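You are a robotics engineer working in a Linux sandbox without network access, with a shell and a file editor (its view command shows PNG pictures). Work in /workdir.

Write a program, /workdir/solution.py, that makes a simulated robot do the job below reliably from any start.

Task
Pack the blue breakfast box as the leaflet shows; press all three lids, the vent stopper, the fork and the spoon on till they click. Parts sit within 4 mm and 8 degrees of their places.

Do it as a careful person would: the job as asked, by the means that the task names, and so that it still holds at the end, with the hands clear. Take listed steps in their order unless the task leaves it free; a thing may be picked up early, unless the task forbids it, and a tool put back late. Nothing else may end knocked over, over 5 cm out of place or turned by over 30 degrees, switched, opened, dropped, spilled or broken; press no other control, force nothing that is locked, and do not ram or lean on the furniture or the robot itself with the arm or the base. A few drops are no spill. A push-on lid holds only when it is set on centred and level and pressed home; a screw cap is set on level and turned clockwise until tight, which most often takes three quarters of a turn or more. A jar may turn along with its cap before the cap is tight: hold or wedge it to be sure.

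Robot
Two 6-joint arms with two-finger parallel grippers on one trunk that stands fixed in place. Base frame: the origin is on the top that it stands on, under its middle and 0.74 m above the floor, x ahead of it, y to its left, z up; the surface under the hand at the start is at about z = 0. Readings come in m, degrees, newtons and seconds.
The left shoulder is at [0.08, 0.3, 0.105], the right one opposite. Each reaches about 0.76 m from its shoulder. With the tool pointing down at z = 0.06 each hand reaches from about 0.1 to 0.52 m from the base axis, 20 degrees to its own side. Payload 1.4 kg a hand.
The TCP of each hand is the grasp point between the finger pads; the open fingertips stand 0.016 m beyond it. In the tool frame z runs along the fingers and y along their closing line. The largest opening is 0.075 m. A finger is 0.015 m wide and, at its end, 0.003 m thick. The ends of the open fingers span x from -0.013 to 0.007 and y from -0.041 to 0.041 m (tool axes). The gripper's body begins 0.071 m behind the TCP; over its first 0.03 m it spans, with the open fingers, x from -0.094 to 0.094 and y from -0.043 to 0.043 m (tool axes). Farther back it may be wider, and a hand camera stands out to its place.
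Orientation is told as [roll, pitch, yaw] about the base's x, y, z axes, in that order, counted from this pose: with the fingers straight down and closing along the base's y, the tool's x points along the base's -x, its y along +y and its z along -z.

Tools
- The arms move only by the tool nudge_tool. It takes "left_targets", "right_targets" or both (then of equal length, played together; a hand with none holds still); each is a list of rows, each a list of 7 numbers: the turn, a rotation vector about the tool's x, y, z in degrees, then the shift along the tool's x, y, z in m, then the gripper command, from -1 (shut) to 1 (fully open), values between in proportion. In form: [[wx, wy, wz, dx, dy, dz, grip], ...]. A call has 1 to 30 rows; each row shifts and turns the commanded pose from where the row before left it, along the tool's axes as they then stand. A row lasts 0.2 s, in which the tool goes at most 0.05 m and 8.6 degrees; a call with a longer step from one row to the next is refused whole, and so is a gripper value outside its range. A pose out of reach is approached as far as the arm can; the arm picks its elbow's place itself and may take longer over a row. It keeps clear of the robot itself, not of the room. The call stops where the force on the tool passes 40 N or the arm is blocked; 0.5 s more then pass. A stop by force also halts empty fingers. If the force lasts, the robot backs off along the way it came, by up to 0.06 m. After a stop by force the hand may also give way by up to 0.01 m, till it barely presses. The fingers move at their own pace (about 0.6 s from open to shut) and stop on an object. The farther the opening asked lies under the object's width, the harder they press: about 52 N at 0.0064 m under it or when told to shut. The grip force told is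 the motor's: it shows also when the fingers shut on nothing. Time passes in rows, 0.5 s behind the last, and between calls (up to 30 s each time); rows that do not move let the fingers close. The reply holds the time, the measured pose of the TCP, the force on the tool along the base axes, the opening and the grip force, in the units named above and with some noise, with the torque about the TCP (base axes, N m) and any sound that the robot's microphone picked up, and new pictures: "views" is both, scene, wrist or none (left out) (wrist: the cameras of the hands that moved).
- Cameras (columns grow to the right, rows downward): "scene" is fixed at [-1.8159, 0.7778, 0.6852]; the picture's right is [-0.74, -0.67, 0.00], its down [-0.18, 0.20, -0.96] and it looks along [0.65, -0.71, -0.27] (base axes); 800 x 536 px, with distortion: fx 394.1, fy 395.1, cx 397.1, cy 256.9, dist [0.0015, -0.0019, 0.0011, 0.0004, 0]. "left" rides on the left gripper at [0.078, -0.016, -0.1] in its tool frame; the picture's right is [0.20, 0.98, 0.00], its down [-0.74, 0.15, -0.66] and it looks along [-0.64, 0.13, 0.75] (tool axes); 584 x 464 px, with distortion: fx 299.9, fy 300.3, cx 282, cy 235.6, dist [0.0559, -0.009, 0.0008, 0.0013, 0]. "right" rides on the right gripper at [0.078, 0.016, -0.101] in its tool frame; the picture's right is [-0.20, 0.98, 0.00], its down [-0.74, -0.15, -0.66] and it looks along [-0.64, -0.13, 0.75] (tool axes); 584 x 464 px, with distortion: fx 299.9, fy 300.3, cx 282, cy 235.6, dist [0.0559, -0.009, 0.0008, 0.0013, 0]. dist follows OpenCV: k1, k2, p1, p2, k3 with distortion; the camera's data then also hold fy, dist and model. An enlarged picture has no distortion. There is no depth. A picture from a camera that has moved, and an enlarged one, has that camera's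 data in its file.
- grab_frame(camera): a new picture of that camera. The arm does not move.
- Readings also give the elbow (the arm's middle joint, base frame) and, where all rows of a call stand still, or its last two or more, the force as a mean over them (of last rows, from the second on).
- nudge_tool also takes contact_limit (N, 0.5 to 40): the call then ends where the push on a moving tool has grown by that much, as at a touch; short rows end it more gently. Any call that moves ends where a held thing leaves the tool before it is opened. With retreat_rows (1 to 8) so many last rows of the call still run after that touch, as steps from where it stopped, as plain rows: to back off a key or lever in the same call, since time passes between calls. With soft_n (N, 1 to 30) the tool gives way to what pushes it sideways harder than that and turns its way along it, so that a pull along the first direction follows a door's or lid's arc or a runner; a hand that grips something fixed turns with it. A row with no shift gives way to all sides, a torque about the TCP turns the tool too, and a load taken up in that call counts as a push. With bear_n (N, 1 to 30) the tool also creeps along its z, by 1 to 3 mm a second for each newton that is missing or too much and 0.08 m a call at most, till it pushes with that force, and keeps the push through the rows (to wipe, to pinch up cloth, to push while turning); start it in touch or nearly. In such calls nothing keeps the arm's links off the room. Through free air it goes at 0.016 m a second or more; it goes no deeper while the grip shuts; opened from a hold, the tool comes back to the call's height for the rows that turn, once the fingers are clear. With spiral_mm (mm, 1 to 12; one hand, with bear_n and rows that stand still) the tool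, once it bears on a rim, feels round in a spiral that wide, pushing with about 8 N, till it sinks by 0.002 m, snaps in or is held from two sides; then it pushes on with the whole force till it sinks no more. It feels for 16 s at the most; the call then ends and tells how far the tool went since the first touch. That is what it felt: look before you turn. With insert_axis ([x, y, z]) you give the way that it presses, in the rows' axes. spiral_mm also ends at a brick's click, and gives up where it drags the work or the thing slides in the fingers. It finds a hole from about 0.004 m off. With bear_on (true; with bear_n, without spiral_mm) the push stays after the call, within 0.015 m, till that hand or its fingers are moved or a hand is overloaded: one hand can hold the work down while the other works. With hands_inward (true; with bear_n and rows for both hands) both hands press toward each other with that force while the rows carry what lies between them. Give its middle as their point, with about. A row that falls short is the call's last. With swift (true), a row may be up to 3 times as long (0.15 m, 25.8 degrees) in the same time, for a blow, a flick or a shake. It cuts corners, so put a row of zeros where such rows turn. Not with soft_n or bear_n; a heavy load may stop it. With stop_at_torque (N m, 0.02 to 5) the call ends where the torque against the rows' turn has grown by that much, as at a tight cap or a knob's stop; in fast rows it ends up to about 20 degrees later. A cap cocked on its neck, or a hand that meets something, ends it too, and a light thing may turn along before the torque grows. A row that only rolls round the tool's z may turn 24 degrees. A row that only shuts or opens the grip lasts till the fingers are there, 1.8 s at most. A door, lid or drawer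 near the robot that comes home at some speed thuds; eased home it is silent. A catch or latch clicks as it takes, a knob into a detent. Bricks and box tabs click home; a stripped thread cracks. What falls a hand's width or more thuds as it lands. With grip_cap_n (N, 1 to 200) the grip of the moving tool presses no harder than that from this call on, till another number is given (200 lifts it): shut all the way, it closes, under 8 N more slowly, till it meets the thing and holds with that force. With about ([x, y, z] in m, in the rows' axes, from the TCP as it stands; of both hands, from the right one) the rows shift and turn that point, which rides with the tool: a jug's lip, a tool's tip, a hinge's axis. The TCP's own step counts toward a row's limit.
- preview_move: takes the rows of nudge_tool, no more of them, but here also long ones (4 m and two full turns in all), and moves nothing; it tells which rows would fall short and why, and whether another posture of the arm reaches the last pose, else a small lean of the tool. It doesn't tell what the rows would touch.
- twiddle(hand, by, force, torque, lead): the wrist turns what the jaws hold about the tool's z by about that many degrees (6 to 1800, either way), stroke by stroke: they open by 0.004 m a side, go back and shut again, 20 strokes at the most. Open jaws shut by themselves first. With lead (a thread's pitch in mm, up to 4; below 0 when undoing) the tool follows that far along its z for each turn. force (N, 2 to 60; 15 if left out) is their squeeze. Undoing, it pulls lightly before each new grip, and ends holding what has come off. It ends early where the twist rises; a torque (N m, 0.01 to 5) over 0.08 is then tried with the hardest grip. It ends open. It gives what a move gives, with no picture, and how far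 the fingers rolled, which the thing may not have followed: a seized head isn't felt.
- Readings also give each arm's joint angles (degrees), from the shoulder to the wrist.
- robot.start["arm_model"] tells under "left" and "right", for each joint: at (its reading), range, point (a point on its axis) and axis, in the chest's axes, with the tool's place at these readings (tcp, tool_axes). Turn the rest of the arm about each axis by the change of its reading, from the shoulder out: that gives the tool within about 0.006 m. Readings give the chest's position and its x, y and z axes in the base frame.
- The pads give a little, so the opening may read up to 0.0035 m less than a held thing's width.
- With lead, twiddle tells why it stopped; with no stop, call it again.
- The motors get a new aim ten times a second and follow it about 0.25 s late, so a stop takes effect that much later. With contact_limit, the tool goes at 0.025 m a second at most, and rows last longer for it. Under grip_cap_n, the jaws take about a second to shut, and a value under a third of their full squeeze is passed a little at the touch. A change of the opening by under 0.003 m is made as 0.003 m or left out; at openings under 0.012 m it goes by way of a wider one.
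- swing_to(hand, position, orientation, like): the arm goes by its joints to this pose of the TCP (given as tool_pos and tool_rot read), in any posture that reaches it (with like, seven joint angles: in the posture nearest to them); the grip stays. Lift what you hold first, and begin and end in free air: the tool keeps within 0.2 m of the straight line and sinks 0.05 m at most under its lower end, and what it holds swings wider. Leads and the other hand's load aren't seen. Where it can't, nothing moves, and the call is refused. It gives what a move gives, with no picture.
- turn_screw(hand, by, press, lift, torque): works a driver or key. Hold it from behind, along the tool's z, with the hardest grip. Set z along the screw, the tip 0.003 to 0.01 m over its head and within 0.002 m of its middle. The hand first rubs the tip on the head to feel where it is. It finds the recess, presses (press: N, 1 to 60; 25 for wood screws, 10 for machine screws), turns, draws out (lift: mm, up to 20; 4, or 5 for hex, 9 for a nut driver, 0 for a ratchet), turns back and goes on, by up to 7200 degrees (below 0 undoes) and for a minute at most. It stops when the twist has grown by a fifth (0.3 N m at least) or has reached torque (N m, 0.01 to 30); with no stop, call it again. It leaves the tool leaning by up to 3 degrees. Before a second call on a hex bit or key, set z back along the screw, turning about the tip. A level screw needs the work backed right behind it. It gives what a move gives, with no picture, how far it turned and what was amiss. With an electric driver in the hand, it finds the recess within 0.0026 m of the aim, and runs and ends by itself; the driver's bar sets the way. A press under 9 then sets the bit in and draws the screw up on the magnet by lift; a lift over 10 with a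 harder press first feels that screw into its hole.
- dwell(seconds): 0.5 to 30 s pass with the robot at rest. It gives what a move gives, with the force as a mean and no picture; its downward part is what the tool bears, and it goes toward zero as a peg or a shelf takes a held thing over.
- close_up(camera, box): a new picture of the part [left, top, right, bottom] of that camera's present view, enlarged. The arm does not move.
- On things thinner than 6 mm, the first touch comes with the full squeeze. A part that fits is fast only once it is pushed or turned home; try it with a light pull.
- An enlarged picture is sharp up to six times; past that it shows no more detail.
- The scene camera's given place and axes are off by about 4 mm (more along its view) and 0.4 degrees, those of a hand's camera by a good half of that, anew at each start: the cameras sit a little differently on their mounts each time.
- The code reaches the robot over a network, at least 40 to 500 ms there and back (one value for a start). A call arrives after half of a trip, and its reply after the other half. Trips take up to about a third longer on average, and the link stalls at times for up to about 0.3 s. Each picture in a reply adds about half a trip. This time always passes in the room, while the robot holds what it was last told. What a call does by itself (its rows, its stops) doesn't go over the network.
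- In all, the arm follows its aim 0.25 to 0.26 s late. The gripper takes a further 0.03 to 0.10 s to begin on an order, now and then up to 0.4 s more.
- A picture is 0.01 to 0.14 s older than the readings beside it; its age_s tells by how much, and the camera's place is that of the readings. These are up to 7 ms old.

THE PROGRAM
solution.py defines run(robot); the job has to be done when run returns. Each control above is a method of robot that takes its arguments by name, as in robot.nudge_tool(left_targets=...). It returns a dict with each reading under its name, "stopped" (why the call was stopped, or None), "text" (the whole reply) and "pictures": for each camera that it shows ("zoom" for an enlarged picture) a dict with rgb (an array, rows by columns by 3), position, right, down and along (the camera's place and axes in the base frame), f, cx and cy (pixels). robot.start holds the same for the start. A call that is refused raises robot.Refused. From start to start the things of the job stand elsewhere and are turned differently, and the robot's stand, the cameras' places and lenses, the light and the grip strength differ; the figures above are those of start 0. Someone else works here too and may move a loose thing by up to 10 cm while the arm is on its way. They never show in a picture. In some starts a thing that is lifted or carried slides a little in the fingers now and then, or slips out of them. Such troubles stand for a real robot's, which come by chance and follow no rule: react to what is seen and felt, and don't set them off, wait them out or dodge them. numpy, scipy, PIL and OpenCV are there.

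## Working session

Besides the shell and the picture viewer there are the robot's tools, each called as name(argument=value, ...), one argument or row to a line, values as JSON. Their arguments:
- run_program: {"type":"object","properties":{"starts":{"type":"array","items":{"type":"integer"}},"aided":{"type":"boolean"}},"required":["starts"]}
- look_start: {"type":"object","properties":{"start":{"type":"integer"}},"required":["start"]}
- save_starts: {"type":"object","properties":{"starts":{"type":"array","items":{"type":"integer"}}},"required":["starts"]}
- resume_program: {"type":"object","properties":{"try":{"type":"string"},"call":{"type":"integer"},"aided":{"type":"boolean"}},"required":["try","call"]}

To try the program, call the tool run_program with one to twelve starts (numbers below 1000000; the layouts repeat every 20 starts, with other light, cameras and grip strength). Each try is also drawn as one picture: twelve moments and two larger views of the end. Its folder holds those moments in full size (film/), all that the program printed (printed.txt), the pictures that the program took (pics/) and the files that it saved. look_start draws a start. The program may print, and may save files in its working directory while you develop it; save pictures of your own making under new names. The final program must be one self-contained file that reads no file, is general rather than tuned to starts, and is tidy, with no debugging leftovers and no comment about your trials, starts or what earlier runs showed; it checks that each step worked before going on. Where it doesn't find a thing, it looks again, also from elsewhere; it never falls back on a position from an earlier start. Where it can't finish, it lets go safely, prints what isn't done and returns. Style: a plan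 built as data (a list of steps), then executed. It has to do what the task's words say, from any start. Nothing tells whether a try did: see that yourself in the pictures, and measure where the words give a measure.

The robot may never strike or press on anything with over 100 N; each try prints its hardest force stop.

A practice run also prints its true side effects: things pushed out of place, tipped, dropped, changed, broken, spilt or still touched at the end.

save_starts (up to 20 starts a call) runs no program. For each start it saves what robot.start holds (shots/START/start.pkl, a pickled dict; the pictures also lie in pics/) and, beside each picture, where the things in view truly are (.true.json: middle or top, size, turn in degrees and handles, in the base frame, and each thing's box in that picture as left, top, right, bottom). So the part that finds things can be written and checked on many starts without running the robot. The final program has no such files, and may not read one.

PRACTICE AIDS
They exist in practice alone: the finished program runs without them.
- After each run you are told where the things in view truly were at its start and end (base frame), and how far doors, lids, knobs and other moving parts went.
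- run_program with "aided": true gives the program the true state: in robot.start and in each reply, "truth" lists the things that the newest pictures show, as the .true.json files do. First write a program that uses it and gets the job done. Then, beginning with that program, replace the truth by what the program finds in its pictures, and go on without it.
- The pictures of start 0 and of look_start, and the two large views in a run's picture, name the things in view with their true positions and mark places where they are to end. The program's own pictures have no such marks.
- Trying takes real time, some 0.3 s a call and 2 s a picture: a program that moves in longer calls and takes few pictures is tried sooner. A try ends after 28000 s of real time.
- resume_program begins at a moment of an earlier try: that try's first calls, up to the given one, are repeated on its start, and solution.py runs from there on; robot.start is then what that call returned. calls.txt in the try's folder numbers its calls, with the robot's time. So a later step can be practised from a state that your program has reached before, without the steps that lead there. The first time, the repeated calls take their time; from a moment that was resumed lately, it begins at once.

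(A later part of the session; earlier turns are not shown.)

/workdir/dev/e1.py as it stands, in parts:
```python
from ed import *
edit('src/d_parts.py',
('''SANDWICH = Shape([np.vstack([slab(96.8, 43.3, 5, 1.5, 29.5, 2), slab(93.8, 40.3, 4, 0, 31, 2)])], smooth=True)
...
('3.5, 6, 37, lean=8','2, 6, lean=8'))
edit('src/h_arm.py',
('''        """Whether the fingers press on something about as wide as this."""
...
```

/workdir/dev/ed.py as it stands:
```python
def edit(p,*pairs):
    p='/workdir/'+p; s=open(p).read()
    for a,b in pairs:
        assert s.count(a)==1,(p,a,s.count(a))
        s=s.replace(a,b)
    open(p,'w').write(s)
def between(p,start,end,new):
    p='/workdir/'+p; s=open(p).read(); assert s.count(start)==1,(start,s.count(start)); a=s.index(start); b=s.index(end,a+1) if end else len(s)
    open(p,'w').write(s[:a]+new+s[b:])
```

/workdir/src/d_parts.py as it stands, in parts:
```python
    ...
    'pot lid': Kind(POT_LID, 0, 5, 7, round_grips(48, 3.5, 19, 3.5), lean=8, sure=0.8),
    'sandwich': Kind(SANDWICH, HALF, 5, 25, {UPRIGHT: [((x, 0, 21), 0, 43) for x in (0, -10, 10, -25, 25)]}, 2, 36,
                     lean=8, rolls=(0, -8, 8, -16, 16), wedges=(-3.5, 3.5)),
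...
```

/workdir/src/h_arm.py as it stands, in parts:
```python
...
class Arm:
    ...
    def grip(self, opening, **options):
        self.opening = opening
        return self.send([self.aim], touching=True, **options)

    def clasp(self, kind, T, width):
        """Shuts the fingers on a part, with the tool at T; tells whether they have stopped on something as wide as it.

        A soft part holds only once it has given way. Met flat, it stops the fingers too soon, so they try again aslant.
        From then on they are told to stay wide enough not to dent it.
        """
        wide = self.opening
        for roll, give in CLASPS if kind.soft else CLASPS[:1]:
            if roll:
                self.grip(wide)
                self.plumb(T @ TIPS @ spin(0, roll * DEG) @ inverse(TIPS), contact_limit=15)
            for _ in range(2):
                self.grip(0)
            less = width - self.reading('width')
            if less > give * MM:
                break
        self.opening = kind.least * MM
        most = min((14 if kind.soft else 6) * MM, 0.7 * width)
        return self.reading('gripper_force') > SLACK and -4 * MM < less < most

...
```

```bash
cd /workdir && ./py - <<'EOF'
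from ed import *
edit('src/h_arm.py',
('''        A soft part holds only once it has given way. Met flat, it stops the fingers too soon, so they try again aslant.
        From then on they are told to stay wide enough not to dent it.
''','''        On a soft part they are told to stay wide enough not to dent it. It holds only once it has given way;
        met flat, it stops the fingers too soon, so they try again aslant.
'''),
('''                self.grip(0)
''','''                self.grip(kind.least * MM)
'''),
('''        self.opening = kind.least * MM
''',''))
edit('src/d_parts.py',("}, 2, 36,","}, 2, 37,"))
EOF
sed -n '/def clasp/,/def reach_to/p' src/h_arm.py; ./lg 156_start534 186 200 170; ./lg 156_start535 136 150 170 | grep -v sight
```

```text
    def clasp(self, kind, T, width):
        """Shuts the fingers on a part, with the tool at T; tells whether they have stopped on something as wide as it.

        On a soft part they are told to stay wide enough not to dent it. It holds only once it has given way;
        met flat, it stops the fingers too soon, so they try again aslant.
        """
        wide = self.opening
        for roll, give in CLASPS if kind.soft else CLASPS[:1]:
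            if roll:
                self.grip(wide)
                self.plumb(T @ TIPS @ spin(0, roll * DEG) @ inverse(TIPS), contact_limit=15)
            for _ in range(2):
                self.grip(kind.least * MM)
            less = width - self.reading('width')
            if less > give * MM:
                break
        most = min((14 if kind.soft else 6) * MM, 0.7 * width)
        return self.reading('gripper_force') > SLACK and -4 * MM < less < most

    def reach_to(self, point):
#186/59 allows left [101.7 216.1 106.1] left hand would fall short: row 19, 20, 21 (row 19: the arm would meet the robot's body; short by 0.004 m and 0 degrees; no clear 
#187/59 allows left [101.7 216.1 106.1] left hand would fall short: row 22, 23 (row 22: the arm would meet the robot's body; short by 0.02 m and 0 degrees; no clear postu
#188/59 allows left [101.7 216.1 106.1] left hand would fall short: row 22, 23 (row 22: the arm would meet the robot's body; short by 0.02 m and 0 degrees; no clear postu
#189/59 allows left [101.7 216.1 106.1] left hand would fall short: row 23, 24 (row 23: the arm would meet the robot's body; short by 0.021 m and 0 degrees; no clear post
#190/59 allows left [101.7 216.1 106.1] left hand would fall short: row 23, 24, 25 (row 23: the arm would meet the robot's body; short by 0.004 m and 0 degrees; no clear 
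#191/59 allows left [101.7 216.1 106.1] left hand would fall short: row 27, 28 (row 27: the arm would meet the robot's body; short by 0.021 m and 0 degrees; no clear post
 .192 l n18 [140.3 230.4 129.4] F [1 0 2] w75 g0 {'left hand out of reach, approached as far as the arm can': "row 16 (row 16: the arm would meet the robot's body; short 
#192/59 setback the arm fell short
#193/59 allows left [116.5 200.6 101.1] left hand would fall short: row 1, 2, 3, 4, 5 (row 1: the arm would meet the robot's body; short by 0.009 m and 10 degrees; anothe
#194/59 allows left [116.5 200.6 101.1] None
 .195 l n7 [117.9 200.7 100.9] F [0 1 1] w75 g0 
#197/60 allows left [76.1 172.9 100.9] left hand would fall short: row 4, 5, 6, 7, 8, 9, 10, 11, 12, 13, 14, 15, 16 (row 4: the arm would meet the robot's body; short by 
#198/60 allows left [76.1 172.9 100.9] None
 .199 l n18 [77 171.4 100 ] F [0 2 -3] w75 g0 
 .136 l n13 [315.8 71.6 196.8] F [4 -1 3] w75 g0 
#137/51 seated [0 0 0 0 -0.3 0.2] est(58.3 -30.5 22.1 0)
#137/51 STEP green pot
#137/51 carry green pot ('left', 2.4, '', 4, 20)
 .138 l n12 [455.3 512 104.4] F [4 3 3] w75 g0 
 .140 l n4 grip=10 [451.7 515.6 71.1] F [8 4 1] w54.1 g0 
 .142 l n1 cont=15 [451.9 514.9 66.8] F [-4 -3 -1] w54.1 g0 
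 .143 l n5 cont=15 [453.4 517.7 47.9] F [1 0 0] w54.1 g0 
 .144 l n2 [455 519.8 50.4] F [-3 -3 -0] w54.1 g0 
#144/53 down 5.81 [0.3 0 -0.4 -4.6 -1.5 -5.6] [0 0 0]
 .145 l n6 [455 520.3 108.9] F [5 4 1] w54.1 g0 
#145/53 setback the fingers did not get round the green pot
#145/53 carry green pot ('left', 4.2, '', 25, 20)
 .146 l n15 [450 515 105.7] F [-4 -4 -2] w75 g0 
 .148 l n5 grip=10 [450.4 523.6 71.4] F [-5 -4 -2] w54.1 g0 
 .150 l n2 cont=15 [450.4 521.8 65.5] F [4 3 1] w54.1 g0 
```

run_program(
  starts=[538,546,547,548,549,550,551,552,553,554,555,556],
)

```text
start 538: the program ran to its end; ended at 1042 s after 537 calls; force stops 0; side effects: none; picture: runs/157_start538/film.png
truly, at the start (base frame, m): blue breakfast box middle [0.337, -0.066, 0.028], turned -114.0 degrees; long divider middle [0.404, 0.128, 0.033], turned -90.0 degrees; short divider middle [0.259, 0.13, 0.033], turned 0.0 degrees; green dip pot middle [0.136, 0.159, 0.018], turned 177.0 degrees; red dip pot middle [0.234, 0.295, 0.028], turned -90.0 degrees; toasted sandwich middle [0.468, 0.38, 0.026], turned 16.0 degrees; toasted sandwich middle [0.419, 0.218, 0.026], turned 0.0 degrees; red pot lid middle [0.255, 0.363, 0.015], turned -40.0 degrees; box lid middle [0.404, -0.325, 0.026], turned -90.0 degrees; orange fork middle [0.234, -0.309, 0.023], turned -90.0 degrees; orange spoon middle [0.294, -0.308, 0.023], turned -90.0 degrees; black packing board middle [0.344, -0.355, 0.009], turned -90.0 degrees; grey packing board middle [0.344, 0.235, 0.013], turned -90.0 degrees; leaflet middle [0.603, -0.075, 0.133], turned -92.0 degrees; napkin middle [0.326, -0.62, 0.024], its own corners [[0.333, -0.635, 0.001], [0.389, -0.701, 0.005], [0.402, -0.629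, 0.031], [0.207, -0.533, 0.003]], 23% lying open; toast triangle middle [0.365, -0.271, -0.235], turned 0.0 degrees
truly, at the end (base frame, m): blue breakfast box middle [0.338, -0.064, 0.028], turned -114.0 degrees; long divider middle [0.328, -0.083, 0.027], turned -114.0 degrees; toasted sandwich middle [0.328, -0.019, 0.02], turned -114.0 degrees; toasted sandwich middle [0.377, -0.043, 0.02], turned -114.0 degrees; box lid middle [0.338, -0.064, 0.064], turned -114.0 degrees; orange vent stopper middle [0.308, -0.131, 0.063], turned 83.0 degrees; orange fork middle [0.299, -0.046, 0.068], turned -114.0 degrees; orange spoon middle [0.377, -0.081, 0.068], turned -114.0 degrees; napkin middle [0.326, -0.62, 0.024], its own corners [[0.333, -0.635, 0.001], [0.389, -0.701, 0.005], [0.402, -0.629, 0.031], [0.207, -0.533, 0.003]], 23% lying open; black packing board middle [0.344, -0.355, 0.009], turned -90.0 degrees; grey packing board middle [0.344, 0.235, 0.013], turned -90.0 degrees

start 546: the program ran to its end; ended at 887 s after 540 calls; force stops 0; side effects: none; picture: runs/157_start546/film.png
truly, at the start (base frame, m): blue breakfast box middle [0.286, 0.203, 0.028], turned -90.0 degrees; long divider middle [0.354, 0.378, 0.033], turned -90.0 degrees; short divider middle [0.209, 0.38, 0.033], turned 0.0 degrees; green dip pot middle [0.101, 0.532, 0.018], turned 6.0 degrees; red dip pot middle [0.184, 0.545, 0.028], turned -90.0 degrees; toasted sandwich middle [0.461, 0.559, 0.023], turned 127.0 degrees; toasted sandwich middle [0.358, 0.567, 0.026], turned -105.0 degrees; green pot lid middle [0.264, 0.46, 0.015], turned -90.0 degrees; box lid middle [0.391, -0.117, 0.026], turned 167.0 degrees; orange fork middle [0.172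, -0.039, 0.023], turned -93.0 degrees; orange spoon middle [0.231, -0.042, 0.023], turned -93.0 degrees; napkin middle [0.276, -0.37, 0.024], its own corners [[0.283, -0.385, 0.001], [0.339, -0.451, 0.005], [0.352, -0.379, 0.031], [0.157, -0.283, 0.003]], 23% lying open; grey packing board middle [0.294, 0.485, 0.013], turned -90.0 degrees; black packing board middle [0.279, -0.091, 0.009], turned -93.0 degrees
truly, at the end (base frame, m): blue breakfast box middle [0.284, 0.203, 0.028], turned -90.0 degrees; long divider middle [0.284, 0.181, 0.027], turned -90.0 degrees; short divider middle [0.284, 0.147, 0.027], turned -89.0 degrees; green dip pot middle [0.317, 0.145, 0.022], turned 25.0 degrees; red dip pot middle [0.254, 0.146, 0.022], turned 121.0 degrees; toasted sandwich middle [0.311, 0.241, 0.02], turned -90.0 degrees; toasted sandwich middle [0.257, 0.239, 0.02], turned 90.0 degrees; green pot lid middle [0.317, 0.145, 0.037], turned 120.0 degrees; box lid middle [0.284, 0.203, 0.064], turned -90.0 degrees; orange vent stopper middle [0.284, 0.129, 0.063], turned 91.0 degrees; orange fork middle [0.241, 0.203, 0.068], turned -90.0 degrees; orange spoon middle [0.327, 0.203, 0.068], turned -90.0 degrees; grey packing board middle [0.294, 0.485, 0.013], turned -90.0 degrees; napkin middle [0.276, -0.37, 0.024], its own corners [[0.283, -0.385, 0.001], [0.339, -0.451, 0.005], [0.352, -0.379, 0.031], [0.157, -0.283, 0.003]], 23% lying open

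start 547: the program ran to its end; ended at 949 s after 609 calls; force stops 0; side effects: none; picture: runs/157_start547/film.png
truly, at the start (base frame, m): blue breakfast box middle [0.305, 0.029, 0.028], turned -91.0 degrees; long divider middle [0.404, 0.228, 0.033], turned -90.0 degrees; short divider middle [0.259, 0.23, 0.033], turned 0.0 degrees; green dip pot middle [0.436, 0.117, 0.018], turned 69.0 degrees; red dip pot middle [0.234, 0.395, 0.028], turned -90.0 degrees; toasted sandwich middle [0.404, 0.295, 0.026], turned -135.0 degrees; toasted sandwich middle [0.344, 0.469, 0.026], turned -10.0 degrees; green pot lid middle [0.314, 0.31, 0.015], turned -90.0 degrees; red pot lid middle [0.039, 0.113, 0.005], turned -37.0 degrees; box lid middle [0.404, -0.225, 0.026], turned -90.0 degrees; orange vent stopper middle [0.165, -0.153, 0.009], turned 146.0 degrees; orange fork middle [0.234, -0.209, 0.023], turned -90.0 degrees; orange spoon middle [0.294, -0.208, 0.023], turned -90.0 degrees; grey packing board middle [0.344, 0.335, 0.013], turned -90.0 degrees; black packing board middle [0.344, -0.255, 0.009], turned -90.0 degrees; napkin middle [0.326, -0.52, 0.024], its own corners [[0.333, -0.535, 0.001], [0.389, -0.601, 0.005], [0.402, -0.529, 0.031], [0.207, -0.433, 0.003]], 23% lying open
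truly, at the end (base frame, m): blue breakfast box middle [0.306, 0.027, 0.028], turned -91.0 degrees; long divider middle [0.306, 0.005, 0.027], turned -91.0 degrees; green dip pot middle [0.334, -0.029, 0.022], turned 132.0 degrees; toasted sandwich middle [0.333, 0.065, 0.02], turned 89.0 degrees; toasted sandwich middle [0.279, 0.065, 0.02], turned -91.0 degrees; green pot lid middle [0.334, -0.029, 0.037], turned -122.0 degrees; box lid middle [0.306, 0.027, 0.064], turned -91.0 degrees; orange vent stopper middle [0.304, -0.047, 0.063], turned -5.0 degrees; orange fork middle [0.263, 0.028, 0.068], turned -91.0 degrees; orange spoon middle [0.349, 0.027, 0.068], turned -91.0 degrees; napkin middle [0.326, -0.52, 0.024], its own corners [[0.333, -0.535, 0.001], [0.389, -0.601, 0.005], [0.402, -0.529, 0.031], [0.207, -0.433, 0.003]], 23% lying open; grey packing board middle [0.344, 0.335, 0.013], turned -90.0 degrees; black packing board middle [0.344, -0.255, 0.009], turned -90.0 degrees

start 548: the program ran to its end; ended at 981 s after 532 calls; force stops 0; side effects: none; picture: runs/157_start548/film.png
truly, at the start (base frame, m): blue breakfast box middle [0.301, -0.072, 0.028], turned -95.0 degrees; long divider middle [0.404, 0.128, 0.033], turned -90.0 degrees; short divider middle [0.259, 0.13, 0.033], turned 0.0 degrees; green dip pot middle [0.385, 0.397, 0.024], turned 157.0 degrees; red dip pot middle [0.234, 0.295, 0.028], turned -90.0 degrees; toasted sandwich middle [0.22, 0.391, 0.025], turned 165.0 degrees; toasted sandwich middle [0.493, 0.198, 0.026], turned 165.0 degrees; green pot lid middle [0.314, 0.21, 0.015], turned -90.0 degrees; red pot lid middle [0.189, 0.091, 0.011], turned 85.0 degrees; box lid middle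 [0.384, -0.321, 0.026], turned -91.0 degrees; orange fork middle [0.214, -0.303, 0.023], turned -91.0 degrees; orange spoon middle [0.274, -0.304, 0.023], turned -91.0 degrees; grey packing board middle [0.344, 0.235, 0.013], turned -90.0 degrees; black packing board middle [0.324, -0.351, 0.009], turned -91.0 degrees; leaflet middle [0.596, -0.06, 0.133], turned -90.0 degrees; napkin middle [0.326, -0.62, 0.024], its own corners [[0.333, -0.635, 0.001], [0.389, -0.701, 0.005], [0.402, -0.629, 0.031], [0.207, -0.533, 0.003]], 23% lying open
truly, at the end (base frame, m): blue breakfast box middle [0.3, -0.076, 0.028], turned -95.0 degrees; long divider middle [0.299, -0.098, 0.027], turned -95.0 degrees; green dip pot middle [0.326, -0.136, 0.022], turned 51.0 degrees; toasted sandwich middle [0.33, -0.041, 0.02], turned 86.0 degrees; box lid middle [0.3, -0.076, 0.064], turned -95.0 degrees; orange vent stopper middle [0.294, -0.15, 0.063], turned -23.0 degrees; orange fork middle [0.257, -0.072, 0.068], turned -95.0 degrees; orange spoon middle [0.343, -0.079, 0.068], turned -95.0 degrees; napkin middle [0.326, -0.62, 0.024], its own corners [[0.333, -0.635, 0.001], [0.389, -0.701, 0.005], [0.402, -0.629, 0.031], [0.207, -0.533, 0.003]], 23% lying open; black packing board middle [0.324, -0.351, 0.009], turned -91.0 degrees; grey packing board middle [0.344, 0.235, 0.013], turned -90.0 degrees

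start 549: the program ran to its end; ended at 1079 s after 572 calls; force stops 0; side effects: none; picture: runs/157_start549/film.png
truly, at the start (base frame, m): blue breakfast box middle [0.334, -0.075, 0.028], turned -84.0 degrees; long divider middle [0.404, 0.128, 0.033], turned -90.0 degrees; short divider middle [0.259, 0.13, 0.033], turned 0.0 degrees; green dip pot middle [0.31, 0.072, 0.024], turned 130.0 degrees; red dip pot middle [0.234, 0.295, 0.028], turned -90.0 degrees; toasted sandwich middle [0.139, 0.161, 0.016], turned 44.0 degrees; toasted sandwich middle [0.342, 0.306, 0.026], turned -93.0 degrees; red pot lid middle [0.416, 0.279, 0.015], turned -73.0 degrees; box lid middle [0.404, -0.325, 0.026], turned -90.0 degrees; orange fork middle [0.234, -0.309, 0.023], turned -90.0 degrees; orange spoon middle [0.294, -0.308, 0.023], turned -90.0 degrees; grey packing board middle [0.344, 0.235, 0.013], turned -90.0 degrees; black packing board middle [0.344, -0.355, 0.009], turned -90.0 degrees; leaflet middle [0.612, -0.042, 0.133], turned -88.0 degrees; napkin middle [0.326, -0.62, 0.024], its own corners [[0.333, -0.635, 0.001], [0.389, -0.701, 0.005], [0.402, -0.629, 0.031], [0.207, -0.533, 0.003]], 23% lying open
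truly, at the end (base frame, m): blue breakfast box middle [0.333, -0.075, 0.028], turned -84.0 degrees; long divider middle [0.335, -0.096, 0.027], turned -84.0 degrees; toasted sandwich middle [0.302, -0.043, 0.02], turned 96.0 degrees; red pot lid middle [0.309, -0.136, 0.037], turned -142.0 degrees; box lid middle [0.333, -0.075, 0.064], turned -84.0 degrees; orange vent stopper middle [0.341, -0.148, 0.063], turned 90.0 degrees; orange fork middle [0.291, -0.079, 0.068], turned -84.0 degrees; orange spoon middle [0.376, -0.07, 0.068], turned -84.0 degrees; napkin middle [0.326, -0.62, 0.024], its own corners [[0.333, -0.635, 0.001], [0.389, -0.701, 0.005], [0.402, -0.629, 0.031], [0.207, -0.533, 0.003]], 23% lying open; black packing board middle [0.344, -0.355, 0.009], turned -90.0 degrees; grey packing board middle [0.344, 0.235, 0.013], turned -90.0 degrees

start 550: the program ran to its end; ended at 904 s after 522 calls; force stops 0; side effects: none; picture: runs/157_start550/film.png
truly, at the start (base frame, m): blue breakfast box middle [0.333, -0.009, 0.028], turned -91.0 degrees; long divider middle [0.404, 0.178, 0.033], turned -90.0 degrees; short divider middle [0.259, 0.18, 0.033], turned 0.0 degrees; green dip pot middle [0.175, 0.222, 0.023], turned -60.0 degrees; red dip pot middle [0.234, 0.345, 0.028], turned -90.0 degrees; toasted sandwich middle [0.48, 0.363, 0.026], turned -103.0 degrees; toasted sandwich middle [0.34, 0.355, 0.026], turned -24.0 degrees; red pot lid middle [0.196, 0.132, 0.011], turned 121.0 degrees; box lid middle [0.392, -0.255, 0.026], turned -94.0 degrees; orange fork middle [0.224, -0.228, 0.023], turned -94.0 degrees; orange spoon middle [0.284, -0.232, 0.023], turned -94.0 degrees; grey packing board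 middle [0.344, 0.285, 0.013], turned -90.0 degrees; black packing board middle [0.331, -0.281, 0.009], turned -94.0 degrees; napkin middle [0.326, -0.57, 0.024], its own corners [[0.333, -0.585, 0.001], [0.389, -0.651, 0.005], [0.402, -0.579, 0.031], [0.207, -0.483, 0.003]], 23% lying open; leaflet middle [0.602, 0.003, 0.133], turned -89.0 degrees
truly, at the end (base frame, m): blue breakfast box middle [0.332, -0.012, 0.028], turned -91.0 degrees; long divider middle [0.331, -0.033, 0.027], turned -91.0 degrees; toasted sandwich middle [0.36, 0.025, 0.02], turned 89.0 degrees; toasted sandwich middle [0.305, 0.027, 0.02], turned -91.0 degrees; box lid middle [0.332, -0.012, 0.064], turned -91.0 degrees; orange vent stopper middle [0.331, -0.086, 0.063], turned -109.0 degrees; orange fork middle [0.289, -0.011, 0.068], turned -91.0 degrees; orange spoon middle [0.375, -0.012, 0.068], turned -91.0 degrees; napkin middle [0.326, -0.57, 0.024], its own corners [[0.333, -0.585, 0.001], [0.389, -0.651, 0.005], [0.402, -0.579, 0.031], [0.207, -0.483, 0.003]], 23% lying open; black packing board middle [0.331, -0.281, 0.009], turned -94.0 degrees; grey packing board middle [0.344, 0.285, 0.013], turned -90.0 degrees

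start 551: the program ran to its end; ended at 918 s after 495 calls; force stops 0; side effects: none; picture: runs/157_start551/film.png
truly, at the start (base frame, m): blue breakfast box middle [0.343, -0.059, 0.028], turned -98.0 degrees; long divider middle [0.404, 0.128, 0.033], turned -90.0 degrees; short divider middle [0.259, 0.13, 0.033], turned 0.0 degrees; green dip pot middle [0.165, 0.127, 0.018], turned -106.0 degrees; red dip pot middle [0.234, 0.295, 0.028], turned -90.0 degrees; toasted sandwich middle [0.278, 0.374, 0.026], turned -165.0 degrees; toasted sandwich middle [0.475, 0.237, 0.026], turned -1.0 degrees; box lid middle [0.394, -0.329, 0.026], turned -93.0 degrees; orange fork middle [0.225, -0.305, 0.023], turned -93.0 degrees; orange spoon middle [0.285, -0.307, 0.023], turned -93.0 degrees; grey packing board middle [0.344, 0.235, 0.013], turned -90.0 degrees; black packing board middle [0.332, -0.356, 0.009], turned -93.0 degrees; leaflet middle [0.609, -0.047, 0.133], turned -90.0 degrees; napkin middle [0.326, -0.62, 0.024], its own corners [[0.333, -0.635, 0.001], [0.389, -0.701, 0.005], [0.402, -0.629, 0.031], [0.207, -0.533, 0.003]], 23% lying open
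truly, at the end (base frame, m): blue breakfast box middle [0.344, -0.058, 0.028], turned -98.0 degrees; long divider middle [0.341, -0.08, 0.027], turned -98.0 degrees; toasted sandwich middle [0.323, -0.019, 0.02], turned 82.0 degrees; toasted sandwich middle [0.376, -0.025, 0.02], turned -98.0 degrees; box lid middle [0.344, -0.058, 0.064], turned -98.0 degrees; orange vent stopper middle [0.334, -0.132, 0.063], turned 76.0 degrees; orange fork middle [0.302, -0.052, 0.068], turned -98.0 degrees; orange spoon middle [0.387, -0.064, 0.068], turned -98.0 degrees; napkin middle [0.326, -0.62, 0.024], its own corners [[0.333, -0.635, 0.001], [0.389, -0.701, 0.005], [0.402, -0.629, 0.031], [0.207, -0.533, 0.003]], 23% lying open; black packing board middle [0.332, -0.356, 0.009], turned -93.0 degrees; grey packing board middle [0.344, 0.235, 0.013], turned -90.0 degrees

start 552: the program ran to its end; ended at 1001 s after 501 calls; force stops 0; side effects: none; picture: runs/157_start552/film.png
truly, at the start (base frame, m): blue breakfast box middle [0.346, 0.05, 0.028], turned -88.0 degrees; long divider middle [0.404, 0.228, 0.033], turned -90.0 degrees; green dip pot middle [0.217, 0.309, 0.028], turned -3.0 degrees; red dip pot middle [0.234, 0.395, 0.028], turned -90.0 degrees; toasted sandwich middle [0.349, 0.49, 0.025], turned 141.0 degrees; toasted sandwich middle [0.483, 0.318, 0.026], turned 20.0 degrees; green pot lid middle [0.314, 0.31, 0.015], turned -90.0 degrees; red pot lid middle [0.015, 0.131, 0.005], turned 134.0 degrees; box lid middle [0.391, -0.204, 0.026], turned -90.0 degrees; orange vent stopper middle [0.331, -0.343, 0.019], turned -141.0 degrees; orange fork middle [0.22, -0.189, 0.023], turned -90.0 degrees; orange spoon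 middle [0.28, -0.188, 0.023], turned -90.0 degrees; grey packing board middle [0.344, 0.335, 0.013], turned -90.0 degrees; black packing board middle [0.331, -0.235, 0.009], turned -90.0 degrees; napkin middle [0.326, -0.52, 0.024], its own corners [[0.333, -0.535, 0.001], [0.389, -0.601, 0.005], [0.402, -0.529, 0.031], [0.207, -0.433, 0.003]], 23% lying open; leaflet middle [0.613, 0.026, 0.133], turned -92.0 degrees
truly, at the end (base frame, m): blue breakfast box middle [0.346, 0.049, 0.028], turned -89.0 degrees; long divider middle [0.346, 0.028, 0.027], turned -88.0 degrees; toasted sandwich middle [0.317, 0.086, 0.02], turned -89.0 degrees; toasted sandwich middle [0.373, 0.088, 0.02], turned -88.0 degrees; green pot lid middle [0.378, -0.008, 0.037], turned -102.0 degrees; box lid middle [0.346, 0.049, 0.064], turned -89.0 degrees; orange vent stopper middle [0.347, -0.025, 0.063], turned -36.0 degrees; orange fork middle [0.303, 0.049, 0.068], turned -89.0 degrees; orange spoon middle [0.389, 0.051, 0.068], turned -89.0 degrees; napkin middle [0.326, -0.52, 0.024], its own corners [[0.333, -0.535, 0.001], [0.389, -0.601, 0.005], [0.402, -0.529, 0.031], [0.207, -0.433, 0.003]], 23% lying open; grey packing board middle [0.344, 0.335, 0.013], turned -90.0 degrees; black packing board middle [0.331, -0.235, 0.009], turned -90.0 degrees

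start 553: the program ran to its end; ended at 980 s after 471 calls; force stops 0; side effects: none; picture: runs/157_start553/film.png
truly, at the start (base frame, m): blue breakfast box middle [0.344, 0.14, 0.028], turned -90.0 degrees; long divider middle [0.404, 0.328, 0.033], turned -90.0 degrees; short divider middle [0.259, 0.33, 0.033], turned 0.0 degrees; green dip pot middle [0.452, 0.211, 0.018], turned -44.0 degrees; red dip pot middle [0.234, 0.495, 0.028], turned -90.0 degrees; toasted sandwich middle [0.456, 0.479, 0.026], turned 20.0 degrees; toasted sandwich middle [0.202, 0.235, 0.016], turned 86.0 degrees; green pot lid middle [0.314, 0.41, 0.015], turned -90.0 degrees; red pot lid middle [0.483, 0.4, 0.015], turned 87.0 degrees; box lid middle [0.439, -0.186, 0.026], turned -89.0 degrees; orange vent stopper middle [0.212, 0.031, 0.009], turned -47.0 degrees; orange fork middle [0.234, -0.109, 0.023], turned -90.0 degrees; orange spoon middle [0.294, -0.108, 0.023], turned -90.0 degrees; napkin middle [0.326, -0.42, 0.024], its own corners [[0.333, -0.435, 0.001], [0.389, -0.501, 0.005], [0.402, -0.429, 0.031], [0.207, -0.333, 0.003]], 23% lying open; grey packing board middle [0.344, 0.435, 0.013], turned -90.0 degrees; black packing board middle [0.344, -0.155, 0.009], turned -90.0 degrees
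truly, at the end (base frame, m): blue breakfast box middle [0.343, 0.14, 0.028], turned -89.0 degrees; long divider middle [0.343, 0.118, 0.027], turned -90.0 degrees; green dip pot middle [0.373, 0.082, 0.022], turned -121.0 degrees; toasted sandwich middle [0.316, 0.175, 0.02], turned -89.0 degrees; green pot lid middle [0.373, 0.082, 0.037], turned -163.0 degrees; red pot lid middle [0.313, 0.081, 0.037], turned 14.0 degrees; box lid middle [0.343, 0.14, 0.064], turned -89.0 degrees; orange vent stopper middle [0.344, 0.066, 0.063], turned -133.0 degrees; orange fork middle [0.3, 0.14, 0.068], turned -89.0 degrees; orange spoon middle [0.386, 0.141, 0.068], turned -90.0 degrees; napkin middle [0.326, -0.42, 0.024], its own corners [[0.333, -0.435, 0.001], [0.389, -0.501, 0.005], [0.402, -0.429, 0.031], [0.207, -0.333, 0.003]], 23% lying open; grey packing board middle [0.344, 0.435, 0.013], turned -90.0 degrees

start 554: the program ran to its end; ended at 1321 s after 592 calls; force stops 0; side effects: none; picture: runs/157_start554/film.png
truly, at the start (base frame, m): blue breakfast box middle [0.245, -0.002, 0.028], turned -102.0 degrees; long divider middle [0.354, 0.178, 0.033], turned -90.0 degrees; short divider middle [0.209, 0.18, 0.033], turned 0.0 degrees; green dip pot middle [0.16, 0.422, 0.028], turned 93.0 degrees; red dip pot middle [0.184, 0.345, 0.028], turned -90.0 degrees; toasted sandwich middle [0.45, 0.311, 0.024], turned 117.0 degrees; toasted sandwich middle [0.376, 0.444, 0.024], turned -37.0 degrees; red pot lid middle [0.078, 0.155, 0.005], turned 89.0 degrees; box lid middle [0.403, -0.346, 0.026], turned 12.0 degrees; orange fork middle [0.171, -0.258, 0.023], turned -88.0 degrees; orange spoon middle [0.231, -0.256,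 0.023], turned -88.0 degrees; grey packing board middle [0.294, 0.285, 0.013], turned -90.0 degrees; black packing board middle [0.282, -0.301, 0.009], turned -88.0 degrees; napkin middle [0.276, -0.57, 0.024], its own corners [[0.283, -0.585, 0.001], [0.339, -0.651, 0.005], [0.352, -0.579, 0.031], [0.157, -0.483, 0.003]], 23% lying open; leaflet middle [0.562, 0.008, 0.133], turned -90.0 degrees
truly, at the end (base frame, m): blue breakfast box middle [0.245, -0.002, 0.028], turned -103.0 degrees; long divider middle [0.24, -0.023, 0.027], turned -102.0 degrees; toasted sandwich middle [0.28, 0.029, 0.02], turned -102.0 degrees; toasted sandwich middle [0.227, 0.041, 0.02], turned -103.0 degrees; box lid middle [0.245, -0.002, 0.064], turned -103.0 degrees; orange vent stopper middle [0.229, -0.074, 0.063], turned 151.0 degrees; orange fork middle [0.203, 0.008, 0.068], turned -102.0 degrees; orange spoon middle [0.287, -0.011, 0.068], turned -102.0 degrees; napkin middle [0.276, -0.57, 0.024], its own corners [[0.283, -0.585, 0.001], [0.339, -0.651, 0.005], [0.352, -0.579, 0.031], [0.157, -0.483, 0.003]], 23% lying open; black packing board middle [0.282, -0.301, 0.009], turned -88.0 degrees; grey packing board middle [0.294, 0.285, 0.013], turned -90.0 degrees

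start 555: the program ran to its end; ended at 1268 s after 576 calls; force stops 0; side effects: none; picture: runs/157_start555/film.png
truly, at the start (base frame, m): blue breakfast box middle [0.327, 0.06, 0.028], turned -98.0 degrees; long divider middle [0.404, 0.228, 0.033], turned -90.0 degrees; green dip pot middle [0.453, 0.504, 0.023], turned 83.0 degrees; red dip pot middle [0.234, 0.395, 0.028], turned -90.0 degrees; toasted sandwich middle [0.474, 0.351, 0.026], turned -153.0 degrees; toasted sandwich middle [0.166, 0.138, 0.016], turned -100.0 degrees; green pot lid middle [0.314, 0.31, 0.015], turned -90.0 degrees; red pot lid middle [0.191, 0.28, 0.014], turned 141.0 degrees; box lid middle [0.404, -0.225, 0.026], turned -90.0 degrees; orange fork middle [0.234, -0.209, 0.023], turned -90.0 degrees; orange spoon middle [0.294, -0.208, 0.023], turned -90.0 degrees; grey packing board middle [0.344, 0.335, 0.013], turned -90.0 degrees; black packing board middle [0.344, -0.255, 0.009], turned -90.0 degrees; napkin middle [0.326, -0.52, 0.024], its own corners [[0.333, -0.535, 0.001], [0.389, -0.601, 0.005], [0.402, -0.529, 0.031], [0.207, -0.433, 0.003]], 23% lying open; leaflet middle [0.609, 0.019, 0.133], turned -91.0 degrees
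truly, at the end (base frame, m): blue breakfast box middle [0.327, 0.06, 0.028], turned -98.0 degrees; long divider middle [0.324, 0.038, 0.027], turned -98.0 degrees; green dip pot middle [0.348, -0.002, 0.022], turned 71.0 degrees; toasted sandwich middle [0.305, 0.103, 0.02], turned 81.0 degrees; green pot lid middle [0.348, -0.002, 0.037], turned -176.0 degrees; box lid middle [0.327, 0.06, 0.064], turned -98.0 degrees; orange vent stopper middle [0.317, -0.013, 0.063], turned 176.0 degrees; orange fork middle [0.285, 0.067, 0.068], turned -98.0 degrees; orange spoon middle [0.37, 0.055, 0.068], turned -98.0 degrees; napkin middle [0.326, -0.52, 0.024], its own corners [[0.333, -0.535, 0.001], [0.389, -0.601, 0.005], [0.402, -0.529, 0.031], [0.207, -0.433, 0.003]], 23% lying open; grey packing board middle [0.344, 0.335, 0.013], turned -90.0 degrees; black packing board middle [0.344, -0.255, 0.009], turned -90.0 degrees

start 556: the program ran to its end; ended at 485 s after 239 calls; force stops 0; side effects: none; picture: runs/157_start556/film.png
truly, at the start (base frame, m): blue breakfast box middle [0.317, -0.078, 0.028], turned -104.0 degrees; long divider middle [0.404, 0.128, 0.033], turned -90.0 degrees; short divider middle [0.259, 0.13, 0.033], turned 0.0 degrees; green dip pot middle [0.175, 0.103, 0.023], turned -60.0 degrees; red dip pot middle [0.234, 0.295, 0.028], turned -90.0 degrees; toasted sandwich middle [0.394, 0.323, 0.026], turned 179.0 degrees; toasted sandwich middle [0.419, 0.218, 0.026], turned 0.0 degrees; green pot lid middle [0.314, 0.21, 0.015], turned -90.0 degrees; red pot lid middle [0.285, 0.391, 0.013], turned 1.0 degrees; box lid middle [0.404, -0.325, 0.026], turned -90.0 degrees; orange vent stopper middle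 [0.165, -0.237, 0.009], turned 89.0 degrees; orange fork middle [0.234, -0.309, 0.023], turned -90.0 degrees; orange spoon middle [0.294, -0.308, 0.023], turned -90.0 degrees; black packing board middle [0.344, -0.355, 0.009], turned -90.0 degrees; grey packing board middle [0.344, 0.235, 0.013], turned -90.0 degrees; leaflet middle [0.608, -0.072, 0.133], turned -87.0 degrees
truly, at the end (base frame, m): blue breakfast box middle [0.317, -0.078, 0.028], turned -104.0 degrees; long divider middle [0.311, -0.1, 0.027], turned -104.0 degrees; short divider middle [0.303, -0.135, 0.027], turned -103.0 degrees; green dip pot middle [0.333, -0.142, 0.022], turned 123.0 degrees; toasted sandwich middle [0.394, 0.323, 0.026], turned 179.0 degrees; toasted sandwich middle [0.419, 0.218, 0.026], turned 0.0 degrees; green pot lid middle [0.314, 0.21, 0.015], turned -90.0 degrees; red pot lid middle [0.272, -0.122, 0.037], turned -133.0 degrees; box lid middle [0.404, -0.325, 0.026], turned -90.0 degrees; orange vent stopper middle [0.165, -0.237, 0.009], turned 89.0 degrees; orange fork middle [0.234, -0.309, 0.023], turned -90.0 degrees; orange spoon middle [0.294, -0.308, 0.023], turned -90.0 degrees; napkin middle [0.326, -0.62, 0.024], its own corners [[0.333, -0.635, 0.001], [0.389, -0.701, 0.005], [0.402, -0.629, 0.031], [0.207, -0.533, 0.003]], 23% lying open; black packing board middle [0.344, -0.355, 0.009], turned -90.0 degrees; grey packing board middle [0.344, 0.235, 0.013], turned -90.0 degrees
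Stopped, as there is no room to shift the red pot lid. Not done: red pot lid, green pot lid, first sandwich, second sandwich, box lid, stopper, fork, spoon
```

```bash
cd /workdir; ./sm runs/157_* 2>&1 | head -80; tail -60 runs/157_start556/log.txt | cut -c1-220
```

```text
== 157_start538 
#122 the hand is empty;#126 found [235.7 291.2 10 ] 0.000906;#236 green pot lid (left, 3.6, relay, 0, 0);#413 stopper (right, 8.5, relay, 16, 30);
   
== 157_start546 
#273 second sandwich (left, 10.5, relay, 7, 10);#277 the second sandwich is not where it was;#281 found [546.7 529.4 -0 ] 0.000578;#287 second sandwich (left, 9.4, relay, 21, 20);#346 box lid (left, 8.5, relay, 30, 30);
   
== 157_start547 
#53 the hand is empty;#57 found [422.2 231.4 10 ] 0.00384;#130 the red pot is not where it was;#134 found [277.9 323.4 10 ] 0.000747;
   
== 157_start548 
#233 green pot lid (left, 4.1, relay, 0, 0);
   
== 157_start549 
#87 the fingers did not get round the short divider;#121 red pot (left, 3.1, relay, 0, 0);#124 the red pot is not where it was;#128 found [221.6 190 10 ] 0.000435;#135 red pot (left, 3.1, relay, 0, 0);#224 red pot lid (left, 3.7, relay, 0, 0);#284 green pot lid (left, 3.9, relay, 0, 0);
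   
== 157_start550 
#141 green pot (left, 4.6, relay, 5, 20);
   
== 157_start551 
#213 green pot lid (left, 3.8, relay, 0, 0);
   
== 157_start552 

   
== 157_start553 

   
== 157_start554 
#84 the short divider is not where it was;#88 found [223.1 178.3 10 ] 0.00232;#220 red pot lid (left, 4.5, relay, 10, 10);#347 second sandwich (left, 5.4, relay, 26, 30);#404 box lid (right, 8.4, relay, 10, 10);
   
== 157_start555 
#107 the red pot is not where it was;#111 found [226.3 340 10 ] 0.000711;#160 the fingers did not get round the green pot;#194 red pot lid (left, 6.8, relay, 11, 30);#424 stopper (left, 8.8, relay, 16, 30);
   
== 157_start556 Stopped, as there is no room to shift the red pot lid. Not done: red pot lid, green pot lid, first sandwich, second sandwich, box lid, stopper, fork, spoon
#188 the red pot lid is not where it was;#192 found [338.7 427.1 0 ] 0.00202;
   
   .204 l n2 cont=15 [335.8 422.1  29.2] F [-4. -1. -0.] w61.0 g0  
   .205 l n2 cont=15 [336.7 422.4  19.9] F [2. 0. 0.] w61.0 g0  
#205/67 down 0.129 [-0.2 0.1 0.2 0.3 -0.1 -0.2] [0. 0. 0.]
   .206 l n1  [336.7 422.1  19.6] F [ 0. -0. -1.] w47.0 g54  
   .207 l n1  [336.7 422.1  19.6] F [ 0. -0. -0.] w47.0 g54  
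   .208 l n5  [337.7 422.6  78.4] F [-2. -1. -3.] w47.0 g54  
   .210 l n35  [ 267.3 -125.6   92.3] F [-4.  8. -2.] w47.0 g54  
   .211 r n13  [ 212.7 -300.   214.3] F [ 0. -1.  2.] w75.0 g0  
   .212 l n1  [ 267.5 -125.9   92.3] F [-2.  2.  0.] w47.0 g54  
#213/68 sight box [0.1 -0.3 0.1 1.1 0.6 2.0] m0.78 s496
#214/69 watcher box [-0.2 0.1 -0.5 -0.4 -3.4 -0.5] m0.73 s458 m0.73 s461 m0.73 s461 m0.74 s458 m0.78 s464 m0.74 s459 m0.74 s462 m0.47 s465 m0.64 s450 m0.67 s467 m0.73 s469 m0.68 s460
#214/69 held red pot lid [-0.1 0.6 0.0 0.6 -0.3 -1.1] m0.97 s239
#214/69 sight box [0.0 -0.0 0.1 0.1 -0.0 0.1] m0.75 s955
#214/69 sight red pot [0.0 -0.0 0.0 -0.4 -0.3 0.6] m0.97 s65
#214/69 onto est(59.1 -31.3 22.4 0.0)
#214/69 at est(58.0 -34.8 76.1 0.0)
   .215 l n3 cont=15 [ 271.1 -129.3   82.1] F [-2.  4. -3.] w47.0 g53  
   .216 l n3 cont=15 [ 268.7 -126.9   70.6] F [-1.  3. -2.] w47.0 g54  
#217/70 sight box [-0.0 -0.1 -0.2 -1.6 -1.1 0.6] m0.87 s486
#218/71 watcher box [-0.1 -0.2 -0.6 -1.9 -4.3 0.3] m0.68 s438 m0.72 s435 m0.66 s442 m0.66 s438 m0.66 s448 m0.71 s437 m0.72 s439 m0.22 s446 m0.72 s438 m0.66 s450 m0.68 s451 m0.66 s446
#218/71 held red pot lid [-0.1 -1.3 0.0 0.9 -0.1 -0.4] m0.96 s201
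#218/71 sight box [-0.0 0.0 0.0 0.1 0.1 -0.0] m0.80 s925
#218/71 sight red pot [-0.0 0.0 0.0 0.0 0.0 0.0] m0.00 s0
#218/71 onto est(59.1 -31.3 22.4 0.0)
#218/71 at est(57.5 -32.2 54.1 0.0)
   .219 l n1 cont=15 [ 270.6 -130.1   70.6] F [-2.  5. -1.] w47.0 g54  
   .220 l n2 cont=15 [ 269.5 -128.8   63.8] F [ 3. -5.  2.] w47.0 g54  
   .221 l n2 cont=15 [ 270.1 -127.2   58.3] F [0. 1. 1.] w47.0 g54  
   .222 l n2  [ 270.7 -126.4   56.9] F [ 1. -3.  0.] w47.0 g54  
#223/72 sight box [-0.0 0.1 -0.1 1.4 1.0 0.0] m0.88 s445
#224/73 watcher box [0.2 -0.7 -0.3 0.2 -2.0 -0.8] m0.63 s404 m0.71 s398 m0.66 s408 m0.64 s401 m0.66 s397 m0.70 s404 m0.66 s395 m0.70 s396 m0.74 s400 m0.64 s401 m0.66 s397 m0.67 s407
#224/73 held red pot lid [-0.0 -0.3 0.0 0.0 -0.0 0.0] m0.93 s85
#224/73 sight box [-0.1 0.1 -0.1 -0.2 0.1 0.1] m0.79 s848
#224/73 at est(57.9 -31.1 40.0 0.0)
#224/73 down 1.26 2.26 2.25
   .225 l n2  [ 269.5 -123.9   54.2] F [ 1. -4.  8.] w47.0 g54  
#225/73 press 10 [-0.4 0.1 0.1 2.5 2.2 1.9]
   .226 l n2  [ 269.8 -123.5   53.3] F [ 0. -3.  9.] w47.0 g54  
#226/73 press 15 [-0.4 0.3 0.1 2.6 2.7 2.8]
   .227 l n2  [ 269.  -123.8   52.7] F [ 1. -3. 16.] w47.0 g53  
#227/73 press 20 [-0.2 0.3 0.3 3.5 2.2 3.2]
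   .228 l n2  [ 269.4 -123.1   51.8] F [ 1. -1. 17.] w47.0 g54  
#228/73 press 25 [-0.5 0.3 0.3 3.5 3.0 4.1]
   .229 l n2  [ 269.1 -122.5   51.4] F [-3.  2. 18.] w47.0 g54  
#229/73 press 30 [-0.4 0.4 0.2 4.1 3.5 4.3]
   .230 l n2  [ 268.7 -122.2   50.4] F [-0.  2. 22.] w47.0 g54  
#230/73 press 35 [-0.9 0.6 0.3 4.8 3.8 5.1]
   .231 l n2  [ 267.1 -121.6   48. ] F [-1.  1. 23.] w47.0 g54  {'heard': 'snap'}
#231/73 press 40 [-1.0 0.7 0.5 7.2 4.0 6.9]
   .232 l n2  [ 268.5 -124.7   52.5] F [ 1. -0.  8.] w47.0 g54  
#232/73 pressed True [-0.8 -1.2 0.0 2.9 2.2 1.2]
   .233 l n1  [ 267.9 -123.    50.4] F [-0.  1.  1.] w52.0 g0  
   .234 l n3  [ 265.8 -119.9   83.1] F [-2.  4. -2.] w52.0 g0  
   .235 l n26  [172.7 531.5 220. ] F [2. 3. 2.] w52.0 g0  
   .236 r n13  [ 239.7 -101.8  130.3] F [-1. -2. -0.] w75.0 g0  
#237/74 sight box [-0.1 0.1 0.3 -1.3 0.5 -1.4] m1.00 s349
#237/74 sight red pot lid [0.0 0.0 -0.1 1.7 3.3 0.8] m1.00 s300
#237/74 seated [0.0 0.0 -0.1 -1.9 4.9 0.8] est(53.1 -32.4 38.0 0.0)
#237/74 carry red pot lid None
   .239 r n26  [ 168.7 -531.4  220.6] F [ 1.  0. -0.] w75.0 g0  
```

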